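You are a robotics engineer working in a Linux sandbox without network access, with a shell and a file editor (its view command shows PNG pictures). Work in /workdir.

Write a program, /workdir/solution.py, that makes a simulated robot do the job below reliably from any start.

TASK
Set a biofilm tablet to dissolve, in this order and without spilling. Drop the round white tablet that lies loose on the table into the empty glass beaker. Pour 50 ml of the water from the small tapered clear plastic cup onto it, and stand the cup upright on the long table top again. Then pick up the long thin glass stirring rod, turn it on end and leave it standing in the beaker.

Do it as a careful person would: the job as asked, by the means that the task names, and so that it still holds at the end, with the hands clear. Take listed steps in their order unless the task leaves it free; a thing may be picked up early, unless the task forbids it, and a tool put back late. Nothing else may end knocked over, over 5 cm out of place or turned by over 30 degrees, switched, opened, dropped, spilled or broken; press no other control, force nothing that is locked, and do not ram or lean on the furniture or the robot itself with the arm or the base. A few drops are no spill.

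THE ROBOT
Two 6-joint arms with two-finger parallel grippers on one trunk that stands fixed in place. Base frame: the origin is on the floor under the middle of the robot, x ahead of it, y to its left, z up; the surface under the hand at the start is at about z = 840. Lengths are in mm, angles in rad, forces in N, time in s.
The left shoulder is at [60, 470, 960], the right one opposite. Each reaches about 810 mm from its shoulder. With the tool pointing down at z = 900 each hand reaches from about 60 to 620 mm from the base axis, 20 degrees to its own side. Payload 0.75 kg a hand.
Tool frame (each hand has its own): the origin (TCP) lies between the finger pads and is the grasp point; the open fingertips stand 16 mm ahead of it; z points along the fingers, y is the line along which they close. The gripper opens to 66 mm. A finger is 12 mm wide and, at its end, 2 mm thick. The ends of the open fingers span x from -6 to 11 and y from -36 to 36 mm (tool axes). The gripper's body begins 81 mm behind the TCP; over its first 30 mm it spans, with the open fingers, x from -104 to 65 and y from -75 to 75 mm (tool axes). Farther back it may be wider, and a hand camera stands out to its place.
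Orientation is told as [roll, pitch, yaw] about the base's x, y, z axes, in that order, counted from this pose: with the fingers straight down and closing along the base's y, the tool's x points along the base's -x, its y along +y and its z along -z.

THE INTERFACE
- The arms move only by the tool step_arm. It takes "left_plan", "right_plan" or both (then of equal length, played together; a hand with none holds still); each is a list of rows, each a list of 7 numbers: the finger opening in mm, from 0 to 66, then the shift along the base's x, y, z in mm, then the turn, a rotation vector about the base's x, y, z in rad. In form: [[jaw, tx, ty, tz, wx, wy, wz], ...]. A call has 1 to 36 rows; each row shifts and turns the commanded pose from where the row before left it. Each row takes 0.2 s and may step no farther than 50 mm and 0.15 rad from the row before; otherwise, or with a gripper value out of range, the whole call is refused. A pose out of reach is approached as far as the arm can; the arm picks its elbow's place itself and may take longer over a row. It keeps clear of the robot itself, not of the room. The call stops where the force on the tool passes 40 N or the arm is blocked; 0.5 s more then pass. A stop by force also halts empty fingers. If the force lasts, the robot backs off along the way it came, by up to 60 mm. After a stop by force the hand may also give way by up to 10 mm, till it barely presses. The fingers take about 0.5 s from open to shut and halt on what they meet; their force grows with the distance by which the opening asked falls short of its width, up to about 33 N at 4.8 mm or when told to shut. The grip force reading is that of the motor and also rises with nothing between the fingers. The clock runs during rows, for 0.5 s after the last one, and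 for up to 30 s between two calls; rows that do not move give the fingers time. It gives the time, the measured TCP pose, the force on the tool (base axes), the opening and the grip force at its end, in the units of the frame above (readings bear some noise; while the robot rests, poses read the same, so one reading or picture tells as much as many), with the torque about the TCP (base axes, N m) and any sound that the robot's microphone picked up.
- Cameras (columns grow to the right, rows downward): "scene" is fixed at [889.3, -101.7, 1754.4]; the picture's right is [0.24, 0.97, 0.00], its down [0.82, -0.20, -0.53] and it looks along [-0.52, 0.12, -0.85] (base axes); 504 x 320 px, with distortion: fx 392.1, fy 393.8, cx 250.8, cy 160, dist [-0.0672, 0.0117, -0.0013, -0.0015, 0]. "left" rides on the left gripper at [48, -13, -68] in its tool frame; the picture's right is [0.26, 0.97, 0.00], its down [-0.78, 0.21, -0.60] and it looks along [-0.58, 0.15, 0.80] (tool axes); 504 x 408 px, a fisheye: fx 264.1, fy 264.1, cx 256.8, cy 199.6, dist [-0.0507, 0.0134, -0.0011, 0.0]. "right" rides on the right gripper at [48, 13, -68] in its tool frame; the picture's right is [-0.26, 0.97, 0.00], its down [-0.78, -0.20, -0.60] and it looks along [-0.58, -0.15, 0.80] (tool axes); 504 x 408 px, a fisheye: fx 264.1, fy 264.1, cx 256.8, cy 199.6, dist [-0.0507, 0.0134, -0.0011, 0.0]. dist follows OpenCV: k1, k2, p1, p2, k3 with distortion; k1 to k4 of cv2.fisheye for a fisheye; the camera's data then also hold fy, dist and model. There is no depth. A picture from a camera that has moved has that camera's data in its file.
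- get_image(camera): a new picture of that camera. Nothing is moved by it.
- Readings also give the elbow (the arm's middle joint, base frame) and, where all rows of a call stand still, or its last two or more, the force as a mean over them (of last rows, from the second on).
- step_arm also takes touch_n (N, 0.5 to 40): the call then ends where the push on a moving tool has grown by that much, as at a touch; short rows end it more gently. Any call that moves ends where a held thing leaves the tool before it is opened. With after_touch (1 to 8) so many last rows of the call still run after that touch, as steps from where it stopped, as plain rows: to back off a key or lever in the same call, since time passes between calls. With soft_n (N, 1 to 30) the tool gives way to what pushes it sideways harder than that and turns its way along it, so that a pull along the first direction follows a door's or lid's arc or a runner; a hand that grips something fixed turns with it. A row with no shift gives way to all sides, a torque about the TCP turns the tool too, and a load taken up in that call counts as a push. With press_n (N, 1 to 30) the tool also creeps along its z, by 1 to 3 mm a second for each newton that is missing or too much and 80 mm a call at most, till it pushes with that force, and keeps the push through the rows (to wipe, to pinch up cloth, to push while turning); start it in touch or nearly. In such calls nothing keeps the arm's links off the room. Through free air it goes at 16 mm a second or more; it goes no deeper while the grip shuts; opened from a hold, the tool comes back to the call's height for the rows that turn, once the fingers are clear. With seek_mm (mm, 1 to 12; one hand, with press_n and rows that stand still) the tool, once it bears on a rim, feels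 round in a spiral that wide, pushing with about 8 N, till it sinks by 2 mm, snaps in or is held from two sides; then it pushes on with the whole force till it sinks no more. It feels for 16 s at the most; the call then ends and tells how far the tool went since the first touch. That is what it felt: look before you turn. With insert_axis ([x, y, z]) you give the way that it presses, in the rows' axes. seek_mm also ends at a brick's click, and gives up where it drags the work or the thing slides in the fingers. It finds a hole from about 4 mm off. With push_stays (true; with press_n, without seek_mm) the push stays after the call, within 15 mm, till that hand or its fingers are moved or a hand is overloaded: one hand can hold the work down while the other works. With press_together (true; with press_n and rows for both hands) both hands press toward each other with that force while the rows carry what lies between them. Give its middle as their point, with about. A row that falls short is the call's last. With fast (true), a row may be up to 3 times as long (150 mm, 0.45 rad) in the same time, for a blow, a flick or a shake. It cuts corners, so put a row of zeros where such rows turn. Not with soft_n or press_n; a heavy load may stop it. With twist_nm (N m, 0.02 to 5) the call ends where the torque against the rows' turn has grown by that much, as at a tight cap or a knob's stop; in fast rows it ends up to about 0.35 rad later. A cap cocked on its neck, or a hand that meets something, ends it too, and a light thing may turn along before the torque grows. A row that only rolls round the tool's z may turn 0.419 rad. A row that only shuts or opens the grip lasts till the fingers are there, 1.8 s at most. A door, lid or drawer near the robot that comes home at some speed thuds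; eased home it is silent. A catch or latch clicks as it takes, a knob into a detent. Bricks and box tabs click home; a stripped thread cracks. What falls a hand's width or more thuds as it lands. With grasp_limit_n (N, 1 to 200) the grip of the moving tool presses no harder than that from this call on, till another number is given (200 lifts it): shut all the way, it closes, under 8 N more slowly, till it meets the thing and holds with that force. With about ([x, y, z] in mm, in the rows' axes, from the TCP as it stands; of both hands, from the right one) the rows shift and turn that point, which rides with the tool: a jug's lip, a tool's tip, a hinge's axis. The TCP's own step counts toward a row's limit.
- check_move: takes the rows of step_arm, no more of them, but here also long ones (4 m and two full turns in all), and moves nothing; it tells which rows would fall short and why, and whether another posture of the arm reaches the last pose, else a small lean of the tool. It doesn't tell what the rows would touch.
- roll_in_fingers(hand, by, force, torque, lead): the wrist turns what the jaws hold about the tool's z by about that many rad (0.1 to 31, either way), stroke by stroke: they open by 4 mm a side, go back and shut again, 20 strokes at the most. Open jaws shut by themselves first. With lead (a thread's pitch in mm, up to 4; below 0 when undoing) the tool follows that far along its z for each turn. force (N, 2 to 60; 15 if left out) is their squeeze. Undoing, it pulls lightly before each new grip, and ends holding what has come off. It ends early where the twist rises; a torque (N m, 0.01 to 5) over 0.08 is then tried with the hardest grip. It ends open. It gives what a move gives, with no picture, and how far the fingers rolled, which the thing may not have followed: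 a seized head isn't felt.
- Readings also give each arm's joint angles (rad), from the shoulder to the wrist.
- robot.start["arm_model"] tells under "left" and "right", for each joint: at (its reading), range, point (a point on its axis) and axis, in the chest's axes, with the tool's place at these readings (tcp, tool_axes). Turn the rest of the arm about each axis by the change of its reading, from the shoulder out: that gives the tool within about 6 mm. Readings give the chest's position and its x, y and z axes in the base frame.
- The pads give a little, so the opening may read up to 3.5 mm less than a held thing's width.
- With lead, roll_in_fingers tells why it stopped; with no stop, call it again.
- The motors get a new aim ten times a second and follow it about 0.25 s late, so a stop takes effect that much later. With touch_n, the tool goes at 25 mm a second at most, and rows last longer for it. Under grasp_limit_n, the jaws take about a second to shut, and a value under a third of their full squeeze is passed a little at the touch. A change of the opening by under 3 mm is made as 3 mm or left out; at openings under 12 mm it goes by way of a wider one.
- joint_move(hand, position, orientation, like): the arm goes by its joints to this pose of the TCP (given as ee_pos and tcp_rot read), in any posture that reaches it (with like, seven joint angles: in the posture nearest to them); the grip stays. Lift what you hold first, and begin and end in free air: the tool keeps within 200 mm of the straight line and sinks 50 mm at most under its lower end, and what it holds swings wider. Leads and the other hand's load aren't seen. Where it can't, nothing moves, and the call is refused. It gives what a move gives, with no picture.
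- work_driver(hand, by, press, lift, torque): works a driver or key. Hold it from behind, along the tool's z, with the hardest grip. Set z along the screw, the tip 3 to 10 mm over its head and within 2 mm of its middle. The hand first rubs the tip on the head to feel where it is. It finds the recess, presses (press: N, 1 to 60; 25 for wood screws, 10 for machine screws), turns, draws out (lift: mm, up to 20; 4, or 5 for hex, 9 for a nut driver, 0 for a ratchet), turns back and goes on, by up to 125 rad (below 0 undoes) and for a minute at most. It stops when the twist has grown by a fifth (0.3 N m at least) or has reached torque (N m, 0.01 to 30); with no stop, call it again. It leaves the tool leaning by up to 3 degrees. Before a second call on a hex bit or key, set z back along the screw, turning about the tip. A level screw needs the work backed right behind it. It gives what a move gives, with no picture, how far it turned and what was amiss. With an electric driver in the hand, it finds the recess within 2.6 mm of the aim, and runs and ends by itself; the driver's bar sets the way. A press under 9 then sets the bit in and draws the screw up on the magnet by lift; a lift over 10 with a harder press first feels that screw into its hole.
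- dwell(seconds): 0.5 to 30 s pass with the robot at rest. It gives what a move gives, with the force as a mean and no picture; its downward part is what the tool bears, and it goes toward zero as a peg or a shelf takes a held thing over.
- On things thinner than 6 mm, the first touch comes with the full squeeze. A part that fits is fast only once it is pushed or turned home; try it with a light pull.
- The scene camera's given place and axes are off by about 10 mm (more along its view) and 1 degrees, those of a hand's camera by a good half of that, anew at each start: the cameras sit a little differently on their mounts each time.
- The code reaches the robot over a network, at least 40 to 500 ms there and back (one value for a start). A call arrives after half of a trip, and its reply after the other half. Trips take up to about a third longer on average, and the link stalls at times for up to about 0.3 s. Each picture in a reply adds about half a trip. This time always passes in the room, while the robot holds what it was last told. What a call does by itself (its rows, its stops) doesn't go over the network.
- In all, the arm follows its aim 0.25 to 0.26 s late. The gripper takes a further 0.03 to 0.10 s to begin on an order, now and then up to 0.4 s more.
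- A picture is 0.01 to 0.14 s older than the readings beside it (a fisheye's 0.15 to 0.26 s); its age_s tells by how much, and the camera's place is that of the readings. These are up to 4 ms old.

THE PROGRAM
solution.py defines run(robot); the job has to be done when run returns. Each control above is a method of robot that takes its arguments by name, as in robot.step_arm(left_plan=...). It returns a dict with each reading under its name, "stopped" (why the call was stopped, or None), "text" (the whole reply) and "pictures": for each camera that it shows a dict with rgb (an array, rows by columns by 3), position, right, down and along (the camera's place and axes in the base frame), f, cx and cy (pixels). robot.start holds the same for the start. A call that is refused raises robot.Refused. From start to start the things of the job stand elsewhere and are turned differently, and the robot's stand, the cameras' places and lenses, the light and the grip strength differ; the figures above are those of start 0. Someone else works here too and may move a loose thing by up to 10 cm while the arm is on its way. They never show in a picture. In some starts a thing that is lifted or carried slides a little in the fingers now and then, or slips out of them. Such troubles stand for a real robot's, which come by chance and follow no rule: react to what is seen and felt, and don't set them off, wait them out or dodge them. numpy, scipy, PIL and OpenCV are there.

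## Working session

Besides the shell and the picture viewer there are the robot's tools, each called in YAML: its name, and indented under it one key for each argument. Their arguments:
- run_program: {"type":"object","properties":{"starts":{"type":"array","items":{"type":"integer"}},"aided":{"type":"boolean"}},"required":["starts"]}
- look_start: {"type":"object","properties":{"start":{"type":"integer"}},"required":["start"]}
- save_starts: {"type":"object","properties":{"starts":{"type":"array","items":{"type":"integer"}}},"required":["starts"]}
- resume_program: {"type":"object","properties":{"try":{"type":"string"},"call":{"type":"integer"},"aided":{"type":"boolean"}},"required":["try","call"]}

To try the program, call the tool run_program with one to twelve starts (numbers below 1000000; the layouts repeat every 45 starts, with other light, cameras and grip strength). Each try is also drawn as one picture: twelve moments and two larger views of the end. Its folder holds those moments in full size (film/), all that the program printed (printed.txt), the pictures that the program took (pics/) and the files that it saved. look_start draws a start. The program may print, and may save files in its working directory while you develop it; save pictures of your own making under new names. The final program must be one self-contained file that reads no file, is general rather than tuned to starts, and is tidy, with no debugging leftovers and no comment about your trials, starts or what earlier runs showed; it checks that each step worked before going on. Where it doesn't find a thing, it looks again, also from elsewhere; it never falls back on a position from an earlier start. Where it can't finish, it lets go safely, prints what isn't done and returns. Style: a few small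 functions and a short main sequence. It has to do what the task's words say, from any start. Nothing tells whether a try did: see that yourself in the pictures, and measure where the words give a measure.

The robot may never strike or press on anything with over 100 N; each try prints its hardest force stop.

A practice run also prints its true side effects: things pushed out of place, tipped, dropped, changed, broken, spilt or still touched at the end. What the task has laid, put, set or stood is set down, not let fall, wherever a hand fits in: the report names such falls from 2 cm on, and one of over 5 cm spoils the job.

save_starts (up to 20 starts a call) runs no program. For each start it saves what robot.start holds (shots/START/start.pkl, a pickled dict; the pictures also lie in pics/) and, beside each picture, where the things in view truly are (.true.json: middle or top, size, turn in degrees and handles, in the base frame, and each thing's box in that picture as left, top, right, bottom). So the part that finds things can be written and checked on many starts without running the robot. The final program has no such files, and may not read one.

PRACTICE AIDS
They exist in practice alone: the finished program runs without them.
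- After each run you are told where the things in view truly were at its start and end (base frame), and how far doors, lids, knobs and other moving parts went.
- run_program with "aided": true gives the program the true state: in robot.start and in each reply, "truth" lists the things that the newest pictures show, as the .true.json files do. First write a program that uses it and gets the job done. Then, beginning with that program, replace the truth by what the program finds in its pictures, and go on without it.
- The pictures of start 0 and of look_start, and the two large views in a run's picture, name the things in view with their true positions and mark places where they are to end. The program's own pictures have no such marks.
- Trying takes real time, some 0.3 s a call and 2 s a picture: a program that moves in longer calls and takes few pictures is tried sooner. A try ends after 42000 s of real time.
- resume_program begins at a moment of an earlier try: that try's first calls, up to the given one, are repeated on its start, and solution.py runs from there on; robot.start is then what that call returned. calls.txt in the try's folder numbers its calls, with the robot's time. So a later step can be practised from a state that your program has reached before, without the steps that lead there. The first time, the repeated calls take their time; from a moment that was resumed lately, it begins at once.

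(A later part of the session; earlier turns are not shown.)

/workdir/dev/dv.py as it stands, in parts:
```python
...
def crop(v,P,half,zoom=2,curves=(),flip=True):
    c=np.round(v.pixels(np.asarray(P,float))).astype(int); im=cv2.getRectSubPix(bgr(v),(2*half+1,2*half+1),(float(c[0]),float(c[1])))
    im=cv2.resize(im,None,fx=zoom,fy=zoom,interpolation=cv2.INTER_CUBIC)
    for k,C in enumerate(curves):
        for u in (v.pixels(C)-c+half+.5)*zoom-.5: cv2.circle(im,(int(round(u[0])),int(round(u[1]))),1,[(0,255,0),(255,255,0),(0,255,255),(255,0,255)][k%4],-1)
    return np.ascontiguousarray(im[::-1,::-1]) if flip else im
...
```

View /workdir/v/ends052.png

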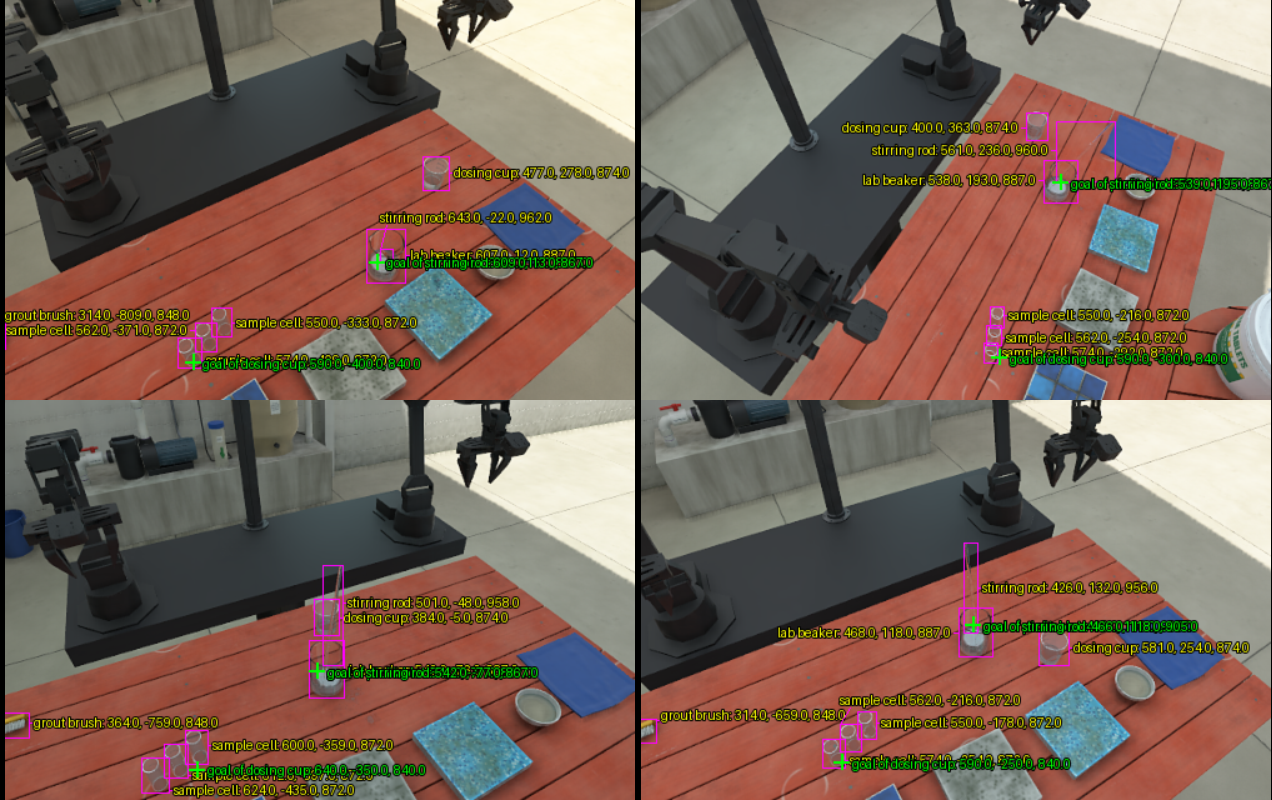

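run_program:
  starts: [268,236,240,244,257,225]

```text
start 268: the program ran to its end; ended at 376 s after 137 calls; force stops 0; side effects: none; picture: runs/053_start268/film.png
truly, at the start (base frame, mm): pool tablet middle [289.0, 34.0, 850.0], turned 149.0 degrees; lab beaker middle [460.0, 15.0, 887.0], turned 87.0 degrees; dosing cup middle [551.0, 124.0, 874.0], turned 138.0 degrees; patio table top [590.0, -300.0, 840.0], turned -90.0 degrees; stirring rod middle [514.0, -100.0, 843.0], turned 157.0 degrees; sample cell middle [550.0, -338.0, 872.0], turned -90.0 degrees
truly, at the end (base frame, mm): lab beaker middle [460.0, 16.0, 887.0], turned 87.0 degrees; dosing cup middle [552.0, 125.0, 874.0], turned 138.0 degrees; patio table top [590.0, -300.0, 840.0], turned -90.0 degrees; stirring rod middle [418.0, 40.0, 961.0], turned 155.0 degrees; sample cell middle [562.0, -376.0, 872.0], turned -90.0 degrees; sample cell middle [550.0, -338.0, 872.0], turned -90.0 degrees; sample cell middle [574.0, -414.0, 872.0], turned -90.0 degrees; grout brush middle [314.0, -709.0, 848.0], turned -90.0 degrees; power key middle [560.0, -732.0, 878.0], slid to -0.0 (shut 0.0, open 2.0)
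truly, parts that move: power key slides from 0 (shut) to 2 (open) mm: -0 at the start, -0 to -0 on the way, -0 at the end
Poured 51 ml.
Done.

start 236: the program ran to its end; ended at 472 s after 166 calls; force stops 0; side effects: none; picture: runs/053_start236/film.png
truly, at the start (base frame, mm): pool tablet middle [274.0, 30.0, 850.0], turned 65.0 degrees; lab beaker middle [587.0, -56.0, 887.0], turned 48.0 degrees; dosing cup middle [601.0, 148.0, 874.0], turned 25.0 degrees; patio table top [590.0, -350.0, 840.0], turned -90.0 degrees; stirring rod middle [350.0, -232.0, 843.0], turned -102.0 degrees
truly, at the end (base frame, mm): lab beaker middle [587.0, -56.0, 887.0], turned 48.0 degrees; dosing cup middle [386.0, -5.0, 874.0], turned 0.0 degrees; patio table top [590.0, -350.0, 840.0], turned -90.0 degrees; stirring rod middle [554.0, -93.0, 958.0], turned 48.0 degrees; sample cell middle [550.0, -461.0, 872.0], turned -90.0 degrees; sample cell middle [562.0, -499.0, 872.0], turned -90.0 degrees; sample cell middle [574.0, -537.0, 872.0], turned -90.0 degrees; grout brush middle [314.0, -759.0, 848.0], turned -90.0 degrees
Poured 50 ml.
Done.

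start 240: the program ran to its end; ended at 370 s after 145 calls; force stops 0; side effects: none; picture: runs/053_start240/film.png
truly, at the start (base frame, mm): pool tablet middle [275.0, 104.0, 850.0], turned 161.0 degrees; lab beaker middle [498.0, -88.0, 887.0], turned -87.0 degrees; dosing cup middle [500.0, 7.0, 874.0], turned 60.0 degrees; patio table top [590.0, -250.0, 840.0], turned -90.0 degrees; stirring rod middle [425.0, -415.0, 843.0], turned 122.0 degrees; sample cell middle [550.0, -445.0, 872.0], turned -90.0 degrees
truly, at the end (base frame, mm): lab beaker middle [498.0, -89.0, 887.0], turned -87.0 degrees; dosing cup middle [497.0, 7.0, 874.0], turned 59.0 degrees; patio table top [590.0, -250.0, 840.0], turned -90.0 degrees; stirring rod middle [451.0, -103.0, 962.0], turned 17.0 degrees; sample cell middle [550.0, -445.0, 872.0], turned -90.0 degrees; grout brush middle [314.0, -659.0, 848.0], turned -90.0 degrees; sample cell middle [562.0, -483.0, 872.0], turned -90.0 degrees; sample cell middle [574.0, -521.0, 872.0], turned -90.0 degrees; biofilm spray trigger middle [560.0, -823.0, 1065.0], turned to -0.0 degrees (shut 0.0, open 20.0)
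truly, parts that move: power key slides from 0 (shut) to 2 (open) mm: -0 at the start, -0 to -0 on the way, -0 at the end; zero key slides from 0 (shut) to 2 (open) mm: -0 at the start, -0 to -0 on the way, -0 at the end; read key slides from 0 (shut) to 2 (open) mm: -0 at the start, -0 to -0 on the way, -0 at the end; biofilm spray trigger turns from 0 (shut) to 20 (open) degrees: -0 at the start, -0 to -0 on the way, -0 at the end
Poured 50 ml.
Done.

start 244: the program ran to its end; ended at 449 s after 162 calls; force stops 0; side effects: none; picture: runs/053_start244/film.png
truly, at the start (base frame, mm): pool tablet middle [283.0, 129.0, 850.0], turned 105.0 degrees; lab beaker middle [497.0, -121.0, 887.0], turned 156.0 degrees; dosing cup middle [570.0, 271.0, 874.0], turned 71.0 degrees; patio table top [590.0, -350.0, 840.0], turned -90.0 degrees; stirring rod middle [446.0, -349.0, 843.0], turned -105.0 degrees; sample cell middle [550.0, -378.0, 872.0], turned -90.0 degrees; cleaning cloth middle [703.0, 433.0, 843.0], its own corners [[610.0, 530.0, 843.0], [604.0, 346.0, 843.0], [790.0, 339.0, 843.0], [795.0, 523.0, 843.0]], 100% lying open; sample cell middle [562.0, -416.0, 872.0], turned -90.0 degrees
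truly, at the end (base frame, mm): lab beaker middle [496.0, -121.0, 887.0], turned 156.0 degrees; dosing cup middle [388.0, -7.0, 874.0], turned 36.0 degrees; patio table top [590.0, -350.0, 840.0], turned -90.0 degrees; stirring rod middle [446.0, -127.0, 962.0], turned 13.0 degrees; sample cell middle [550.0, -378.0, 872.0], turned -90.0 degrees; sample cell middle [562.0, -416.0, 872.0], turned -90.0 degrees; sample cell middle [574.0, -454.0, 872.0], turned -90.0 degrees; grout brush middle [314.0, -759.0, 848.0], turned -90.0 degrees
Poured 48 ml.
Done.

start 257: the program ran to its end; ended at 360 s after 151 calls; force stops 0; side effects: none; picture: runs/053_start257/film.png
truly, at the start (base frame, mm): pool tablet middle [343.0, 431.0, 850.0], turned 130.0 degrees; lab beaker middle [559.0, 197.0, 887.0], turned 21.0 degrees; dosing cup middle [489.0, 407.0, 874.0], turned 106.0 degrees; patio table top [590.0, -250.0, 840.0], turned -90.0 degrees; stirring rod middle [456.0, 77.0, 843.0], turned -17.0 degrees; grout brush middle [314.0, -659.0, 848.0], turned -90.0 degrees; power key middle [560.0, -682.0, 878.0], slid to -0.0 (shut 0.0, open 2.0)
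truly, at the end (base frame, mm): lab beaker middle [560.0, 197.0, 887.0], turned 21.0 degrees; dosing cup middle [492.0, 409.0, 874.0], turned 106.0 degrees; patio table top [590.0, -250.0, 840.0], turned -90.0 degrees; stirring rod middle [530.0, 235.0, 962.0], turned -49.0 degrees; grout brush middle [314.0, -659.0, 848.0], turned -90.0 degrees; sample cell middle [574.0, -233.0, 872.0], turned -90.0 degrees; power key middle [560.0, -682.0, 878.0], slid to -0.0 (shut 0.0, open 2.0); sample cell middle [562.0, -195.0, 872.0], turned -90.0 degrees; zero key middle [560.0, -710.0, 878.0], slid to -0.0 (shut 0.0, open 2.0); sample cell middle [550.0, -157.0, 872.0], turned -90.0 degrees; read key middle [560.0, -738.0, 878.0], slid to -0.0 (shut 0.0, open 2.0); biofilm spray trigger middle [560.0, -823.0, 1065.0], turned to -0.0 degrees (shut 0.0, open 20.0)
truly, parts that move: power key slides from 0 (shut) to 2 (open) mm: -0 at the start, -0 to -0 on the way, -0 at the end; zero key slides from 0 (shut) to 2 (open) mm: -0 at the start, -0 to -0 on the way, -0 at the end; read key slides from 0 (shut) to 2 (open) mm: -0 at the start, -0 to -0 on the way, -0 at the end; biofilm spray trigger turns from 0 (shut) to 20 (open) degrees: -0 at the start, -0 to -0 on the way, -0 at the end
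Trouble: things are not where they were around the tablet.
Poured 53 ml.
Done.

start 225: the program ran to its end; ended at 543 s after 186 calls; force stops 0; side effects: none; picture: runs/053_start225/film.png
truly, at the start (base frame, mm): pool tablet middle [407.0, 48.0, 850.0], turned -115.0 degrees; lab beaker middle [568.0, 139.0, 887.0], turned 52.0 degrees; dosing cup middle [483.0, 304.0, 874.0], turned -11.0 degrees; patio table top [590.0, -350.0, 840.0], turned -90.0 degrees; stirring rod middle [374.0, -256.0, 843.0], turned 114.0 degrees; sample cell middle [550.0, -324.0, 872.0], turned -90.0 degrees
truly, at the end (base frame, mm): lab beaker middle [569.0, 131.0, 887.0], turned 53.0 degrees; dosing cup middle [481.0, 303.0, 874.0], turned -8.0 degrees; patio table top [590.0, -350.0, 840.0], turned -90.0 degrees; stirring rod middle [528.0, 107.0, 961.0], turned -152.0 degrees; sample cell middle [562.0, -362.0, 872.0], turned -90.0 degrees; sample cell middle [574.0, -400.0, 872.0], turned -90.0 degrees; sample cell middle [550.0, -324.0, 872.0], turned -90.0 degrees; grout brush middle [314.0, -759.0, 848.0], turned -90.0 degrees
Poured 51 ml.
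Trouble: the right arm stopped: stopped in row 10 (right hand): the held thing left the tool; the commanded pose is now the measured one.
Done.
```

```bash
cd /workdir && rm -f v/*.png && python3 - <<'EOF'
from PIL import Image
import glob
ims=[Image.open(f'runs/053_start{s}/film.png').crop((0,600,636,1000)) for s in (268,236,240,244,257,225)]
o=Image.new('RGB',(1272,1200))
for i,m in enumerate(ims): o.paste(m,((i%2)*636,(i//2)*400))
o.save('v/ends053.png')
EOF
ls runs/053_start225/film; md5sum solution.py runs/053_start225/solution.py runs/052_start227/solution.py
```

```text
00_0s.png
01_28s.png
02_52s.png
03_84s.png
04_120s.png
05_151s.png
06_183s.png
07_233s.png
08_301s.png
09_377s.png
10_445s.png
11_543s.png
2691ec3958c48553c6586d0a260c994b  solution.py
2691ec3958c48553c6586d0a260c994b  runs/053_start225/solution.py
2691ec3958c48553c6586d0a260c994b  runs/052_start227/solution.py
```

View /workdir/v/ends053.png

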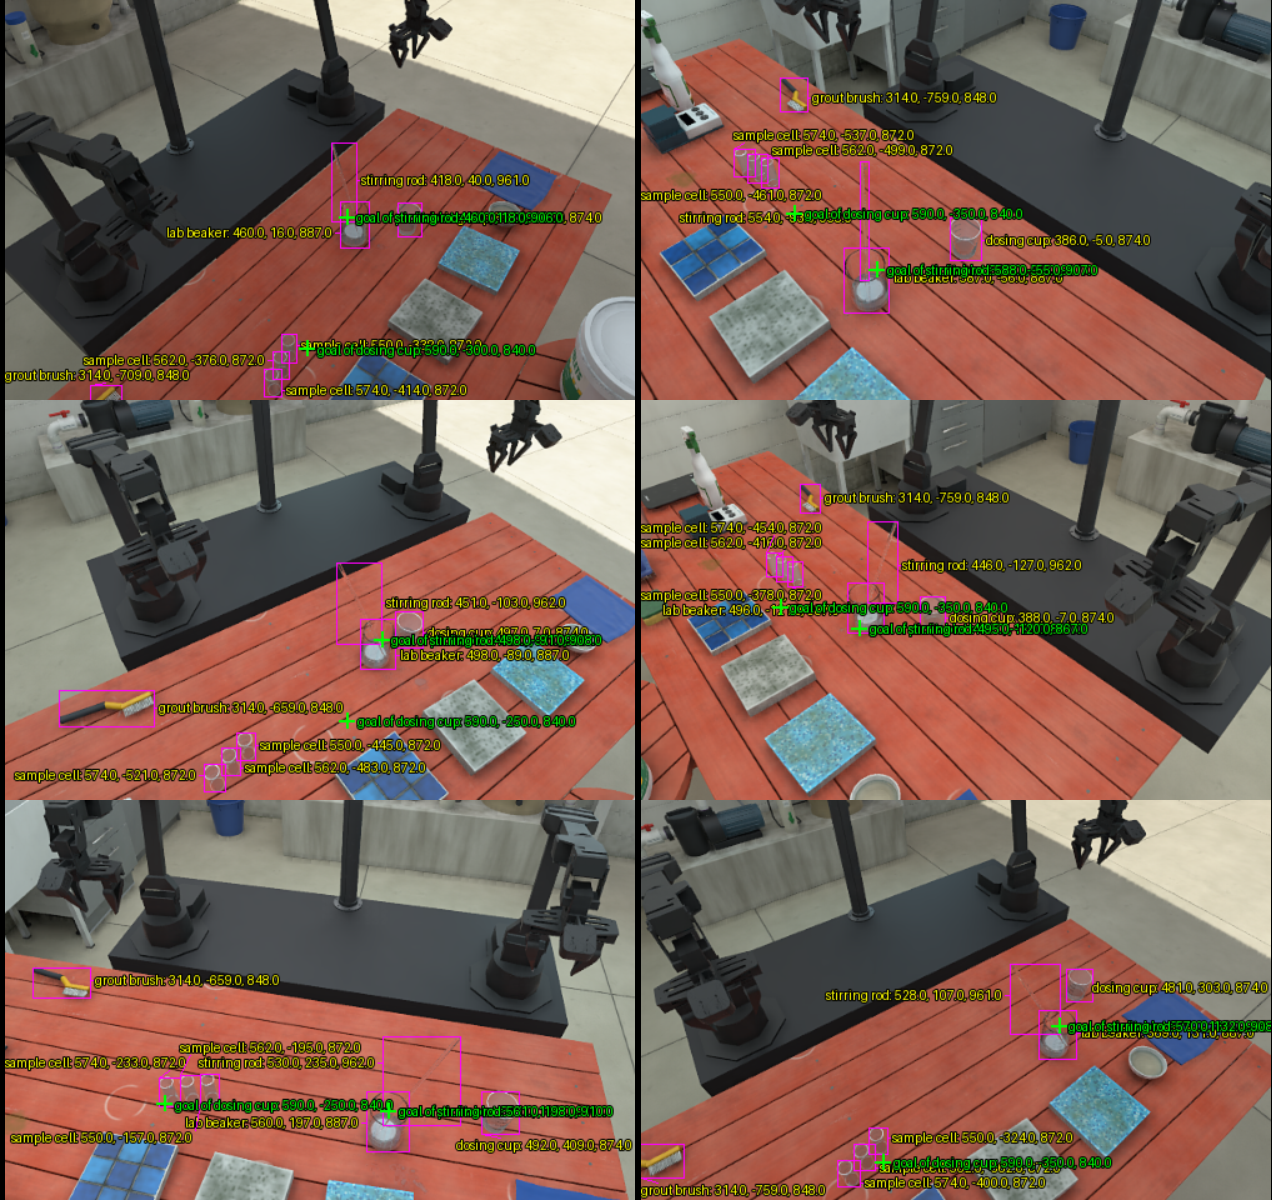

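View /workdir/runs/053_start225/film.png

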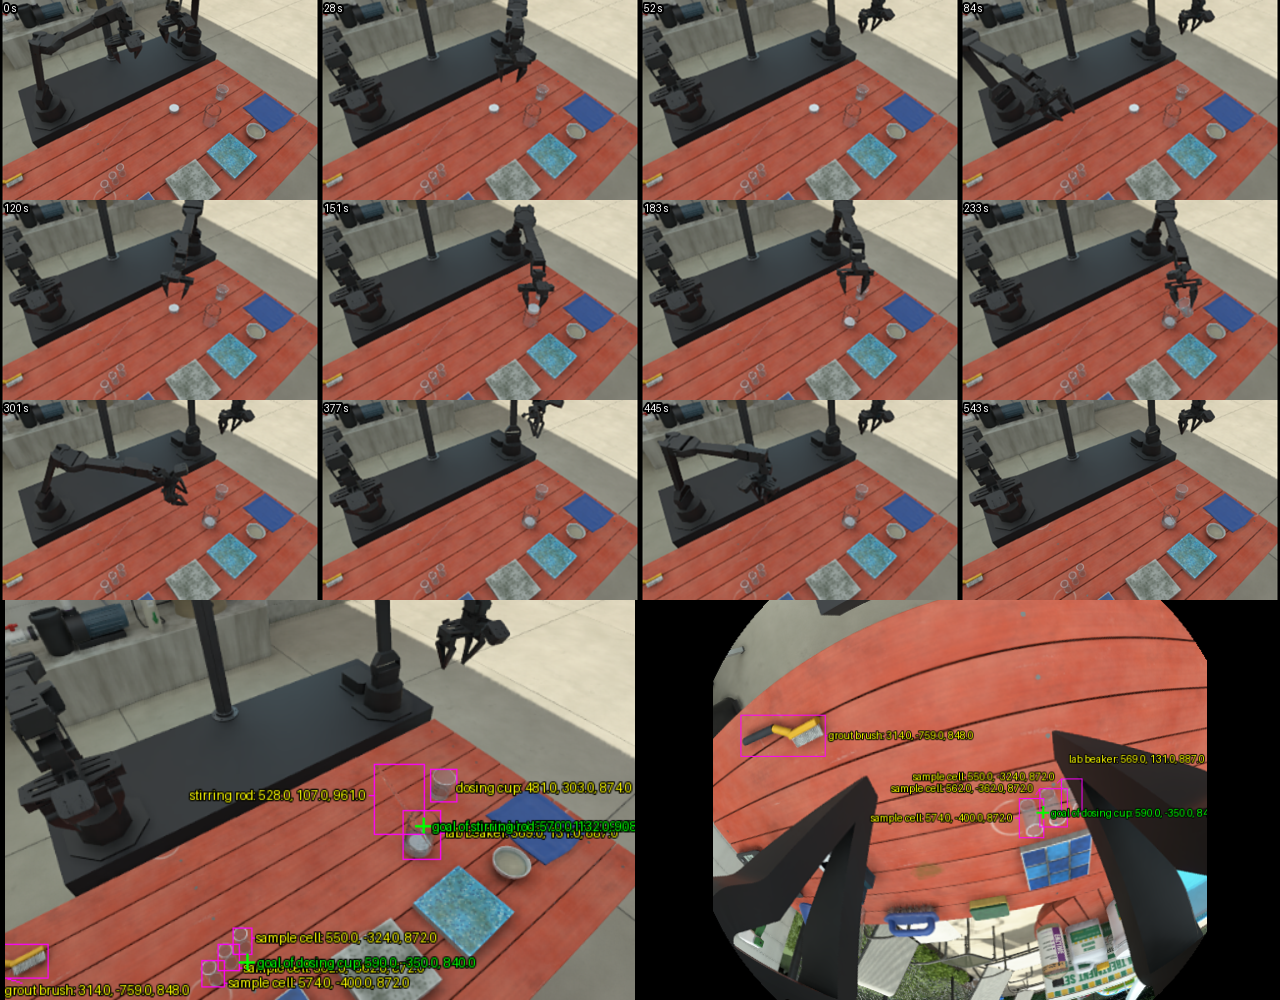

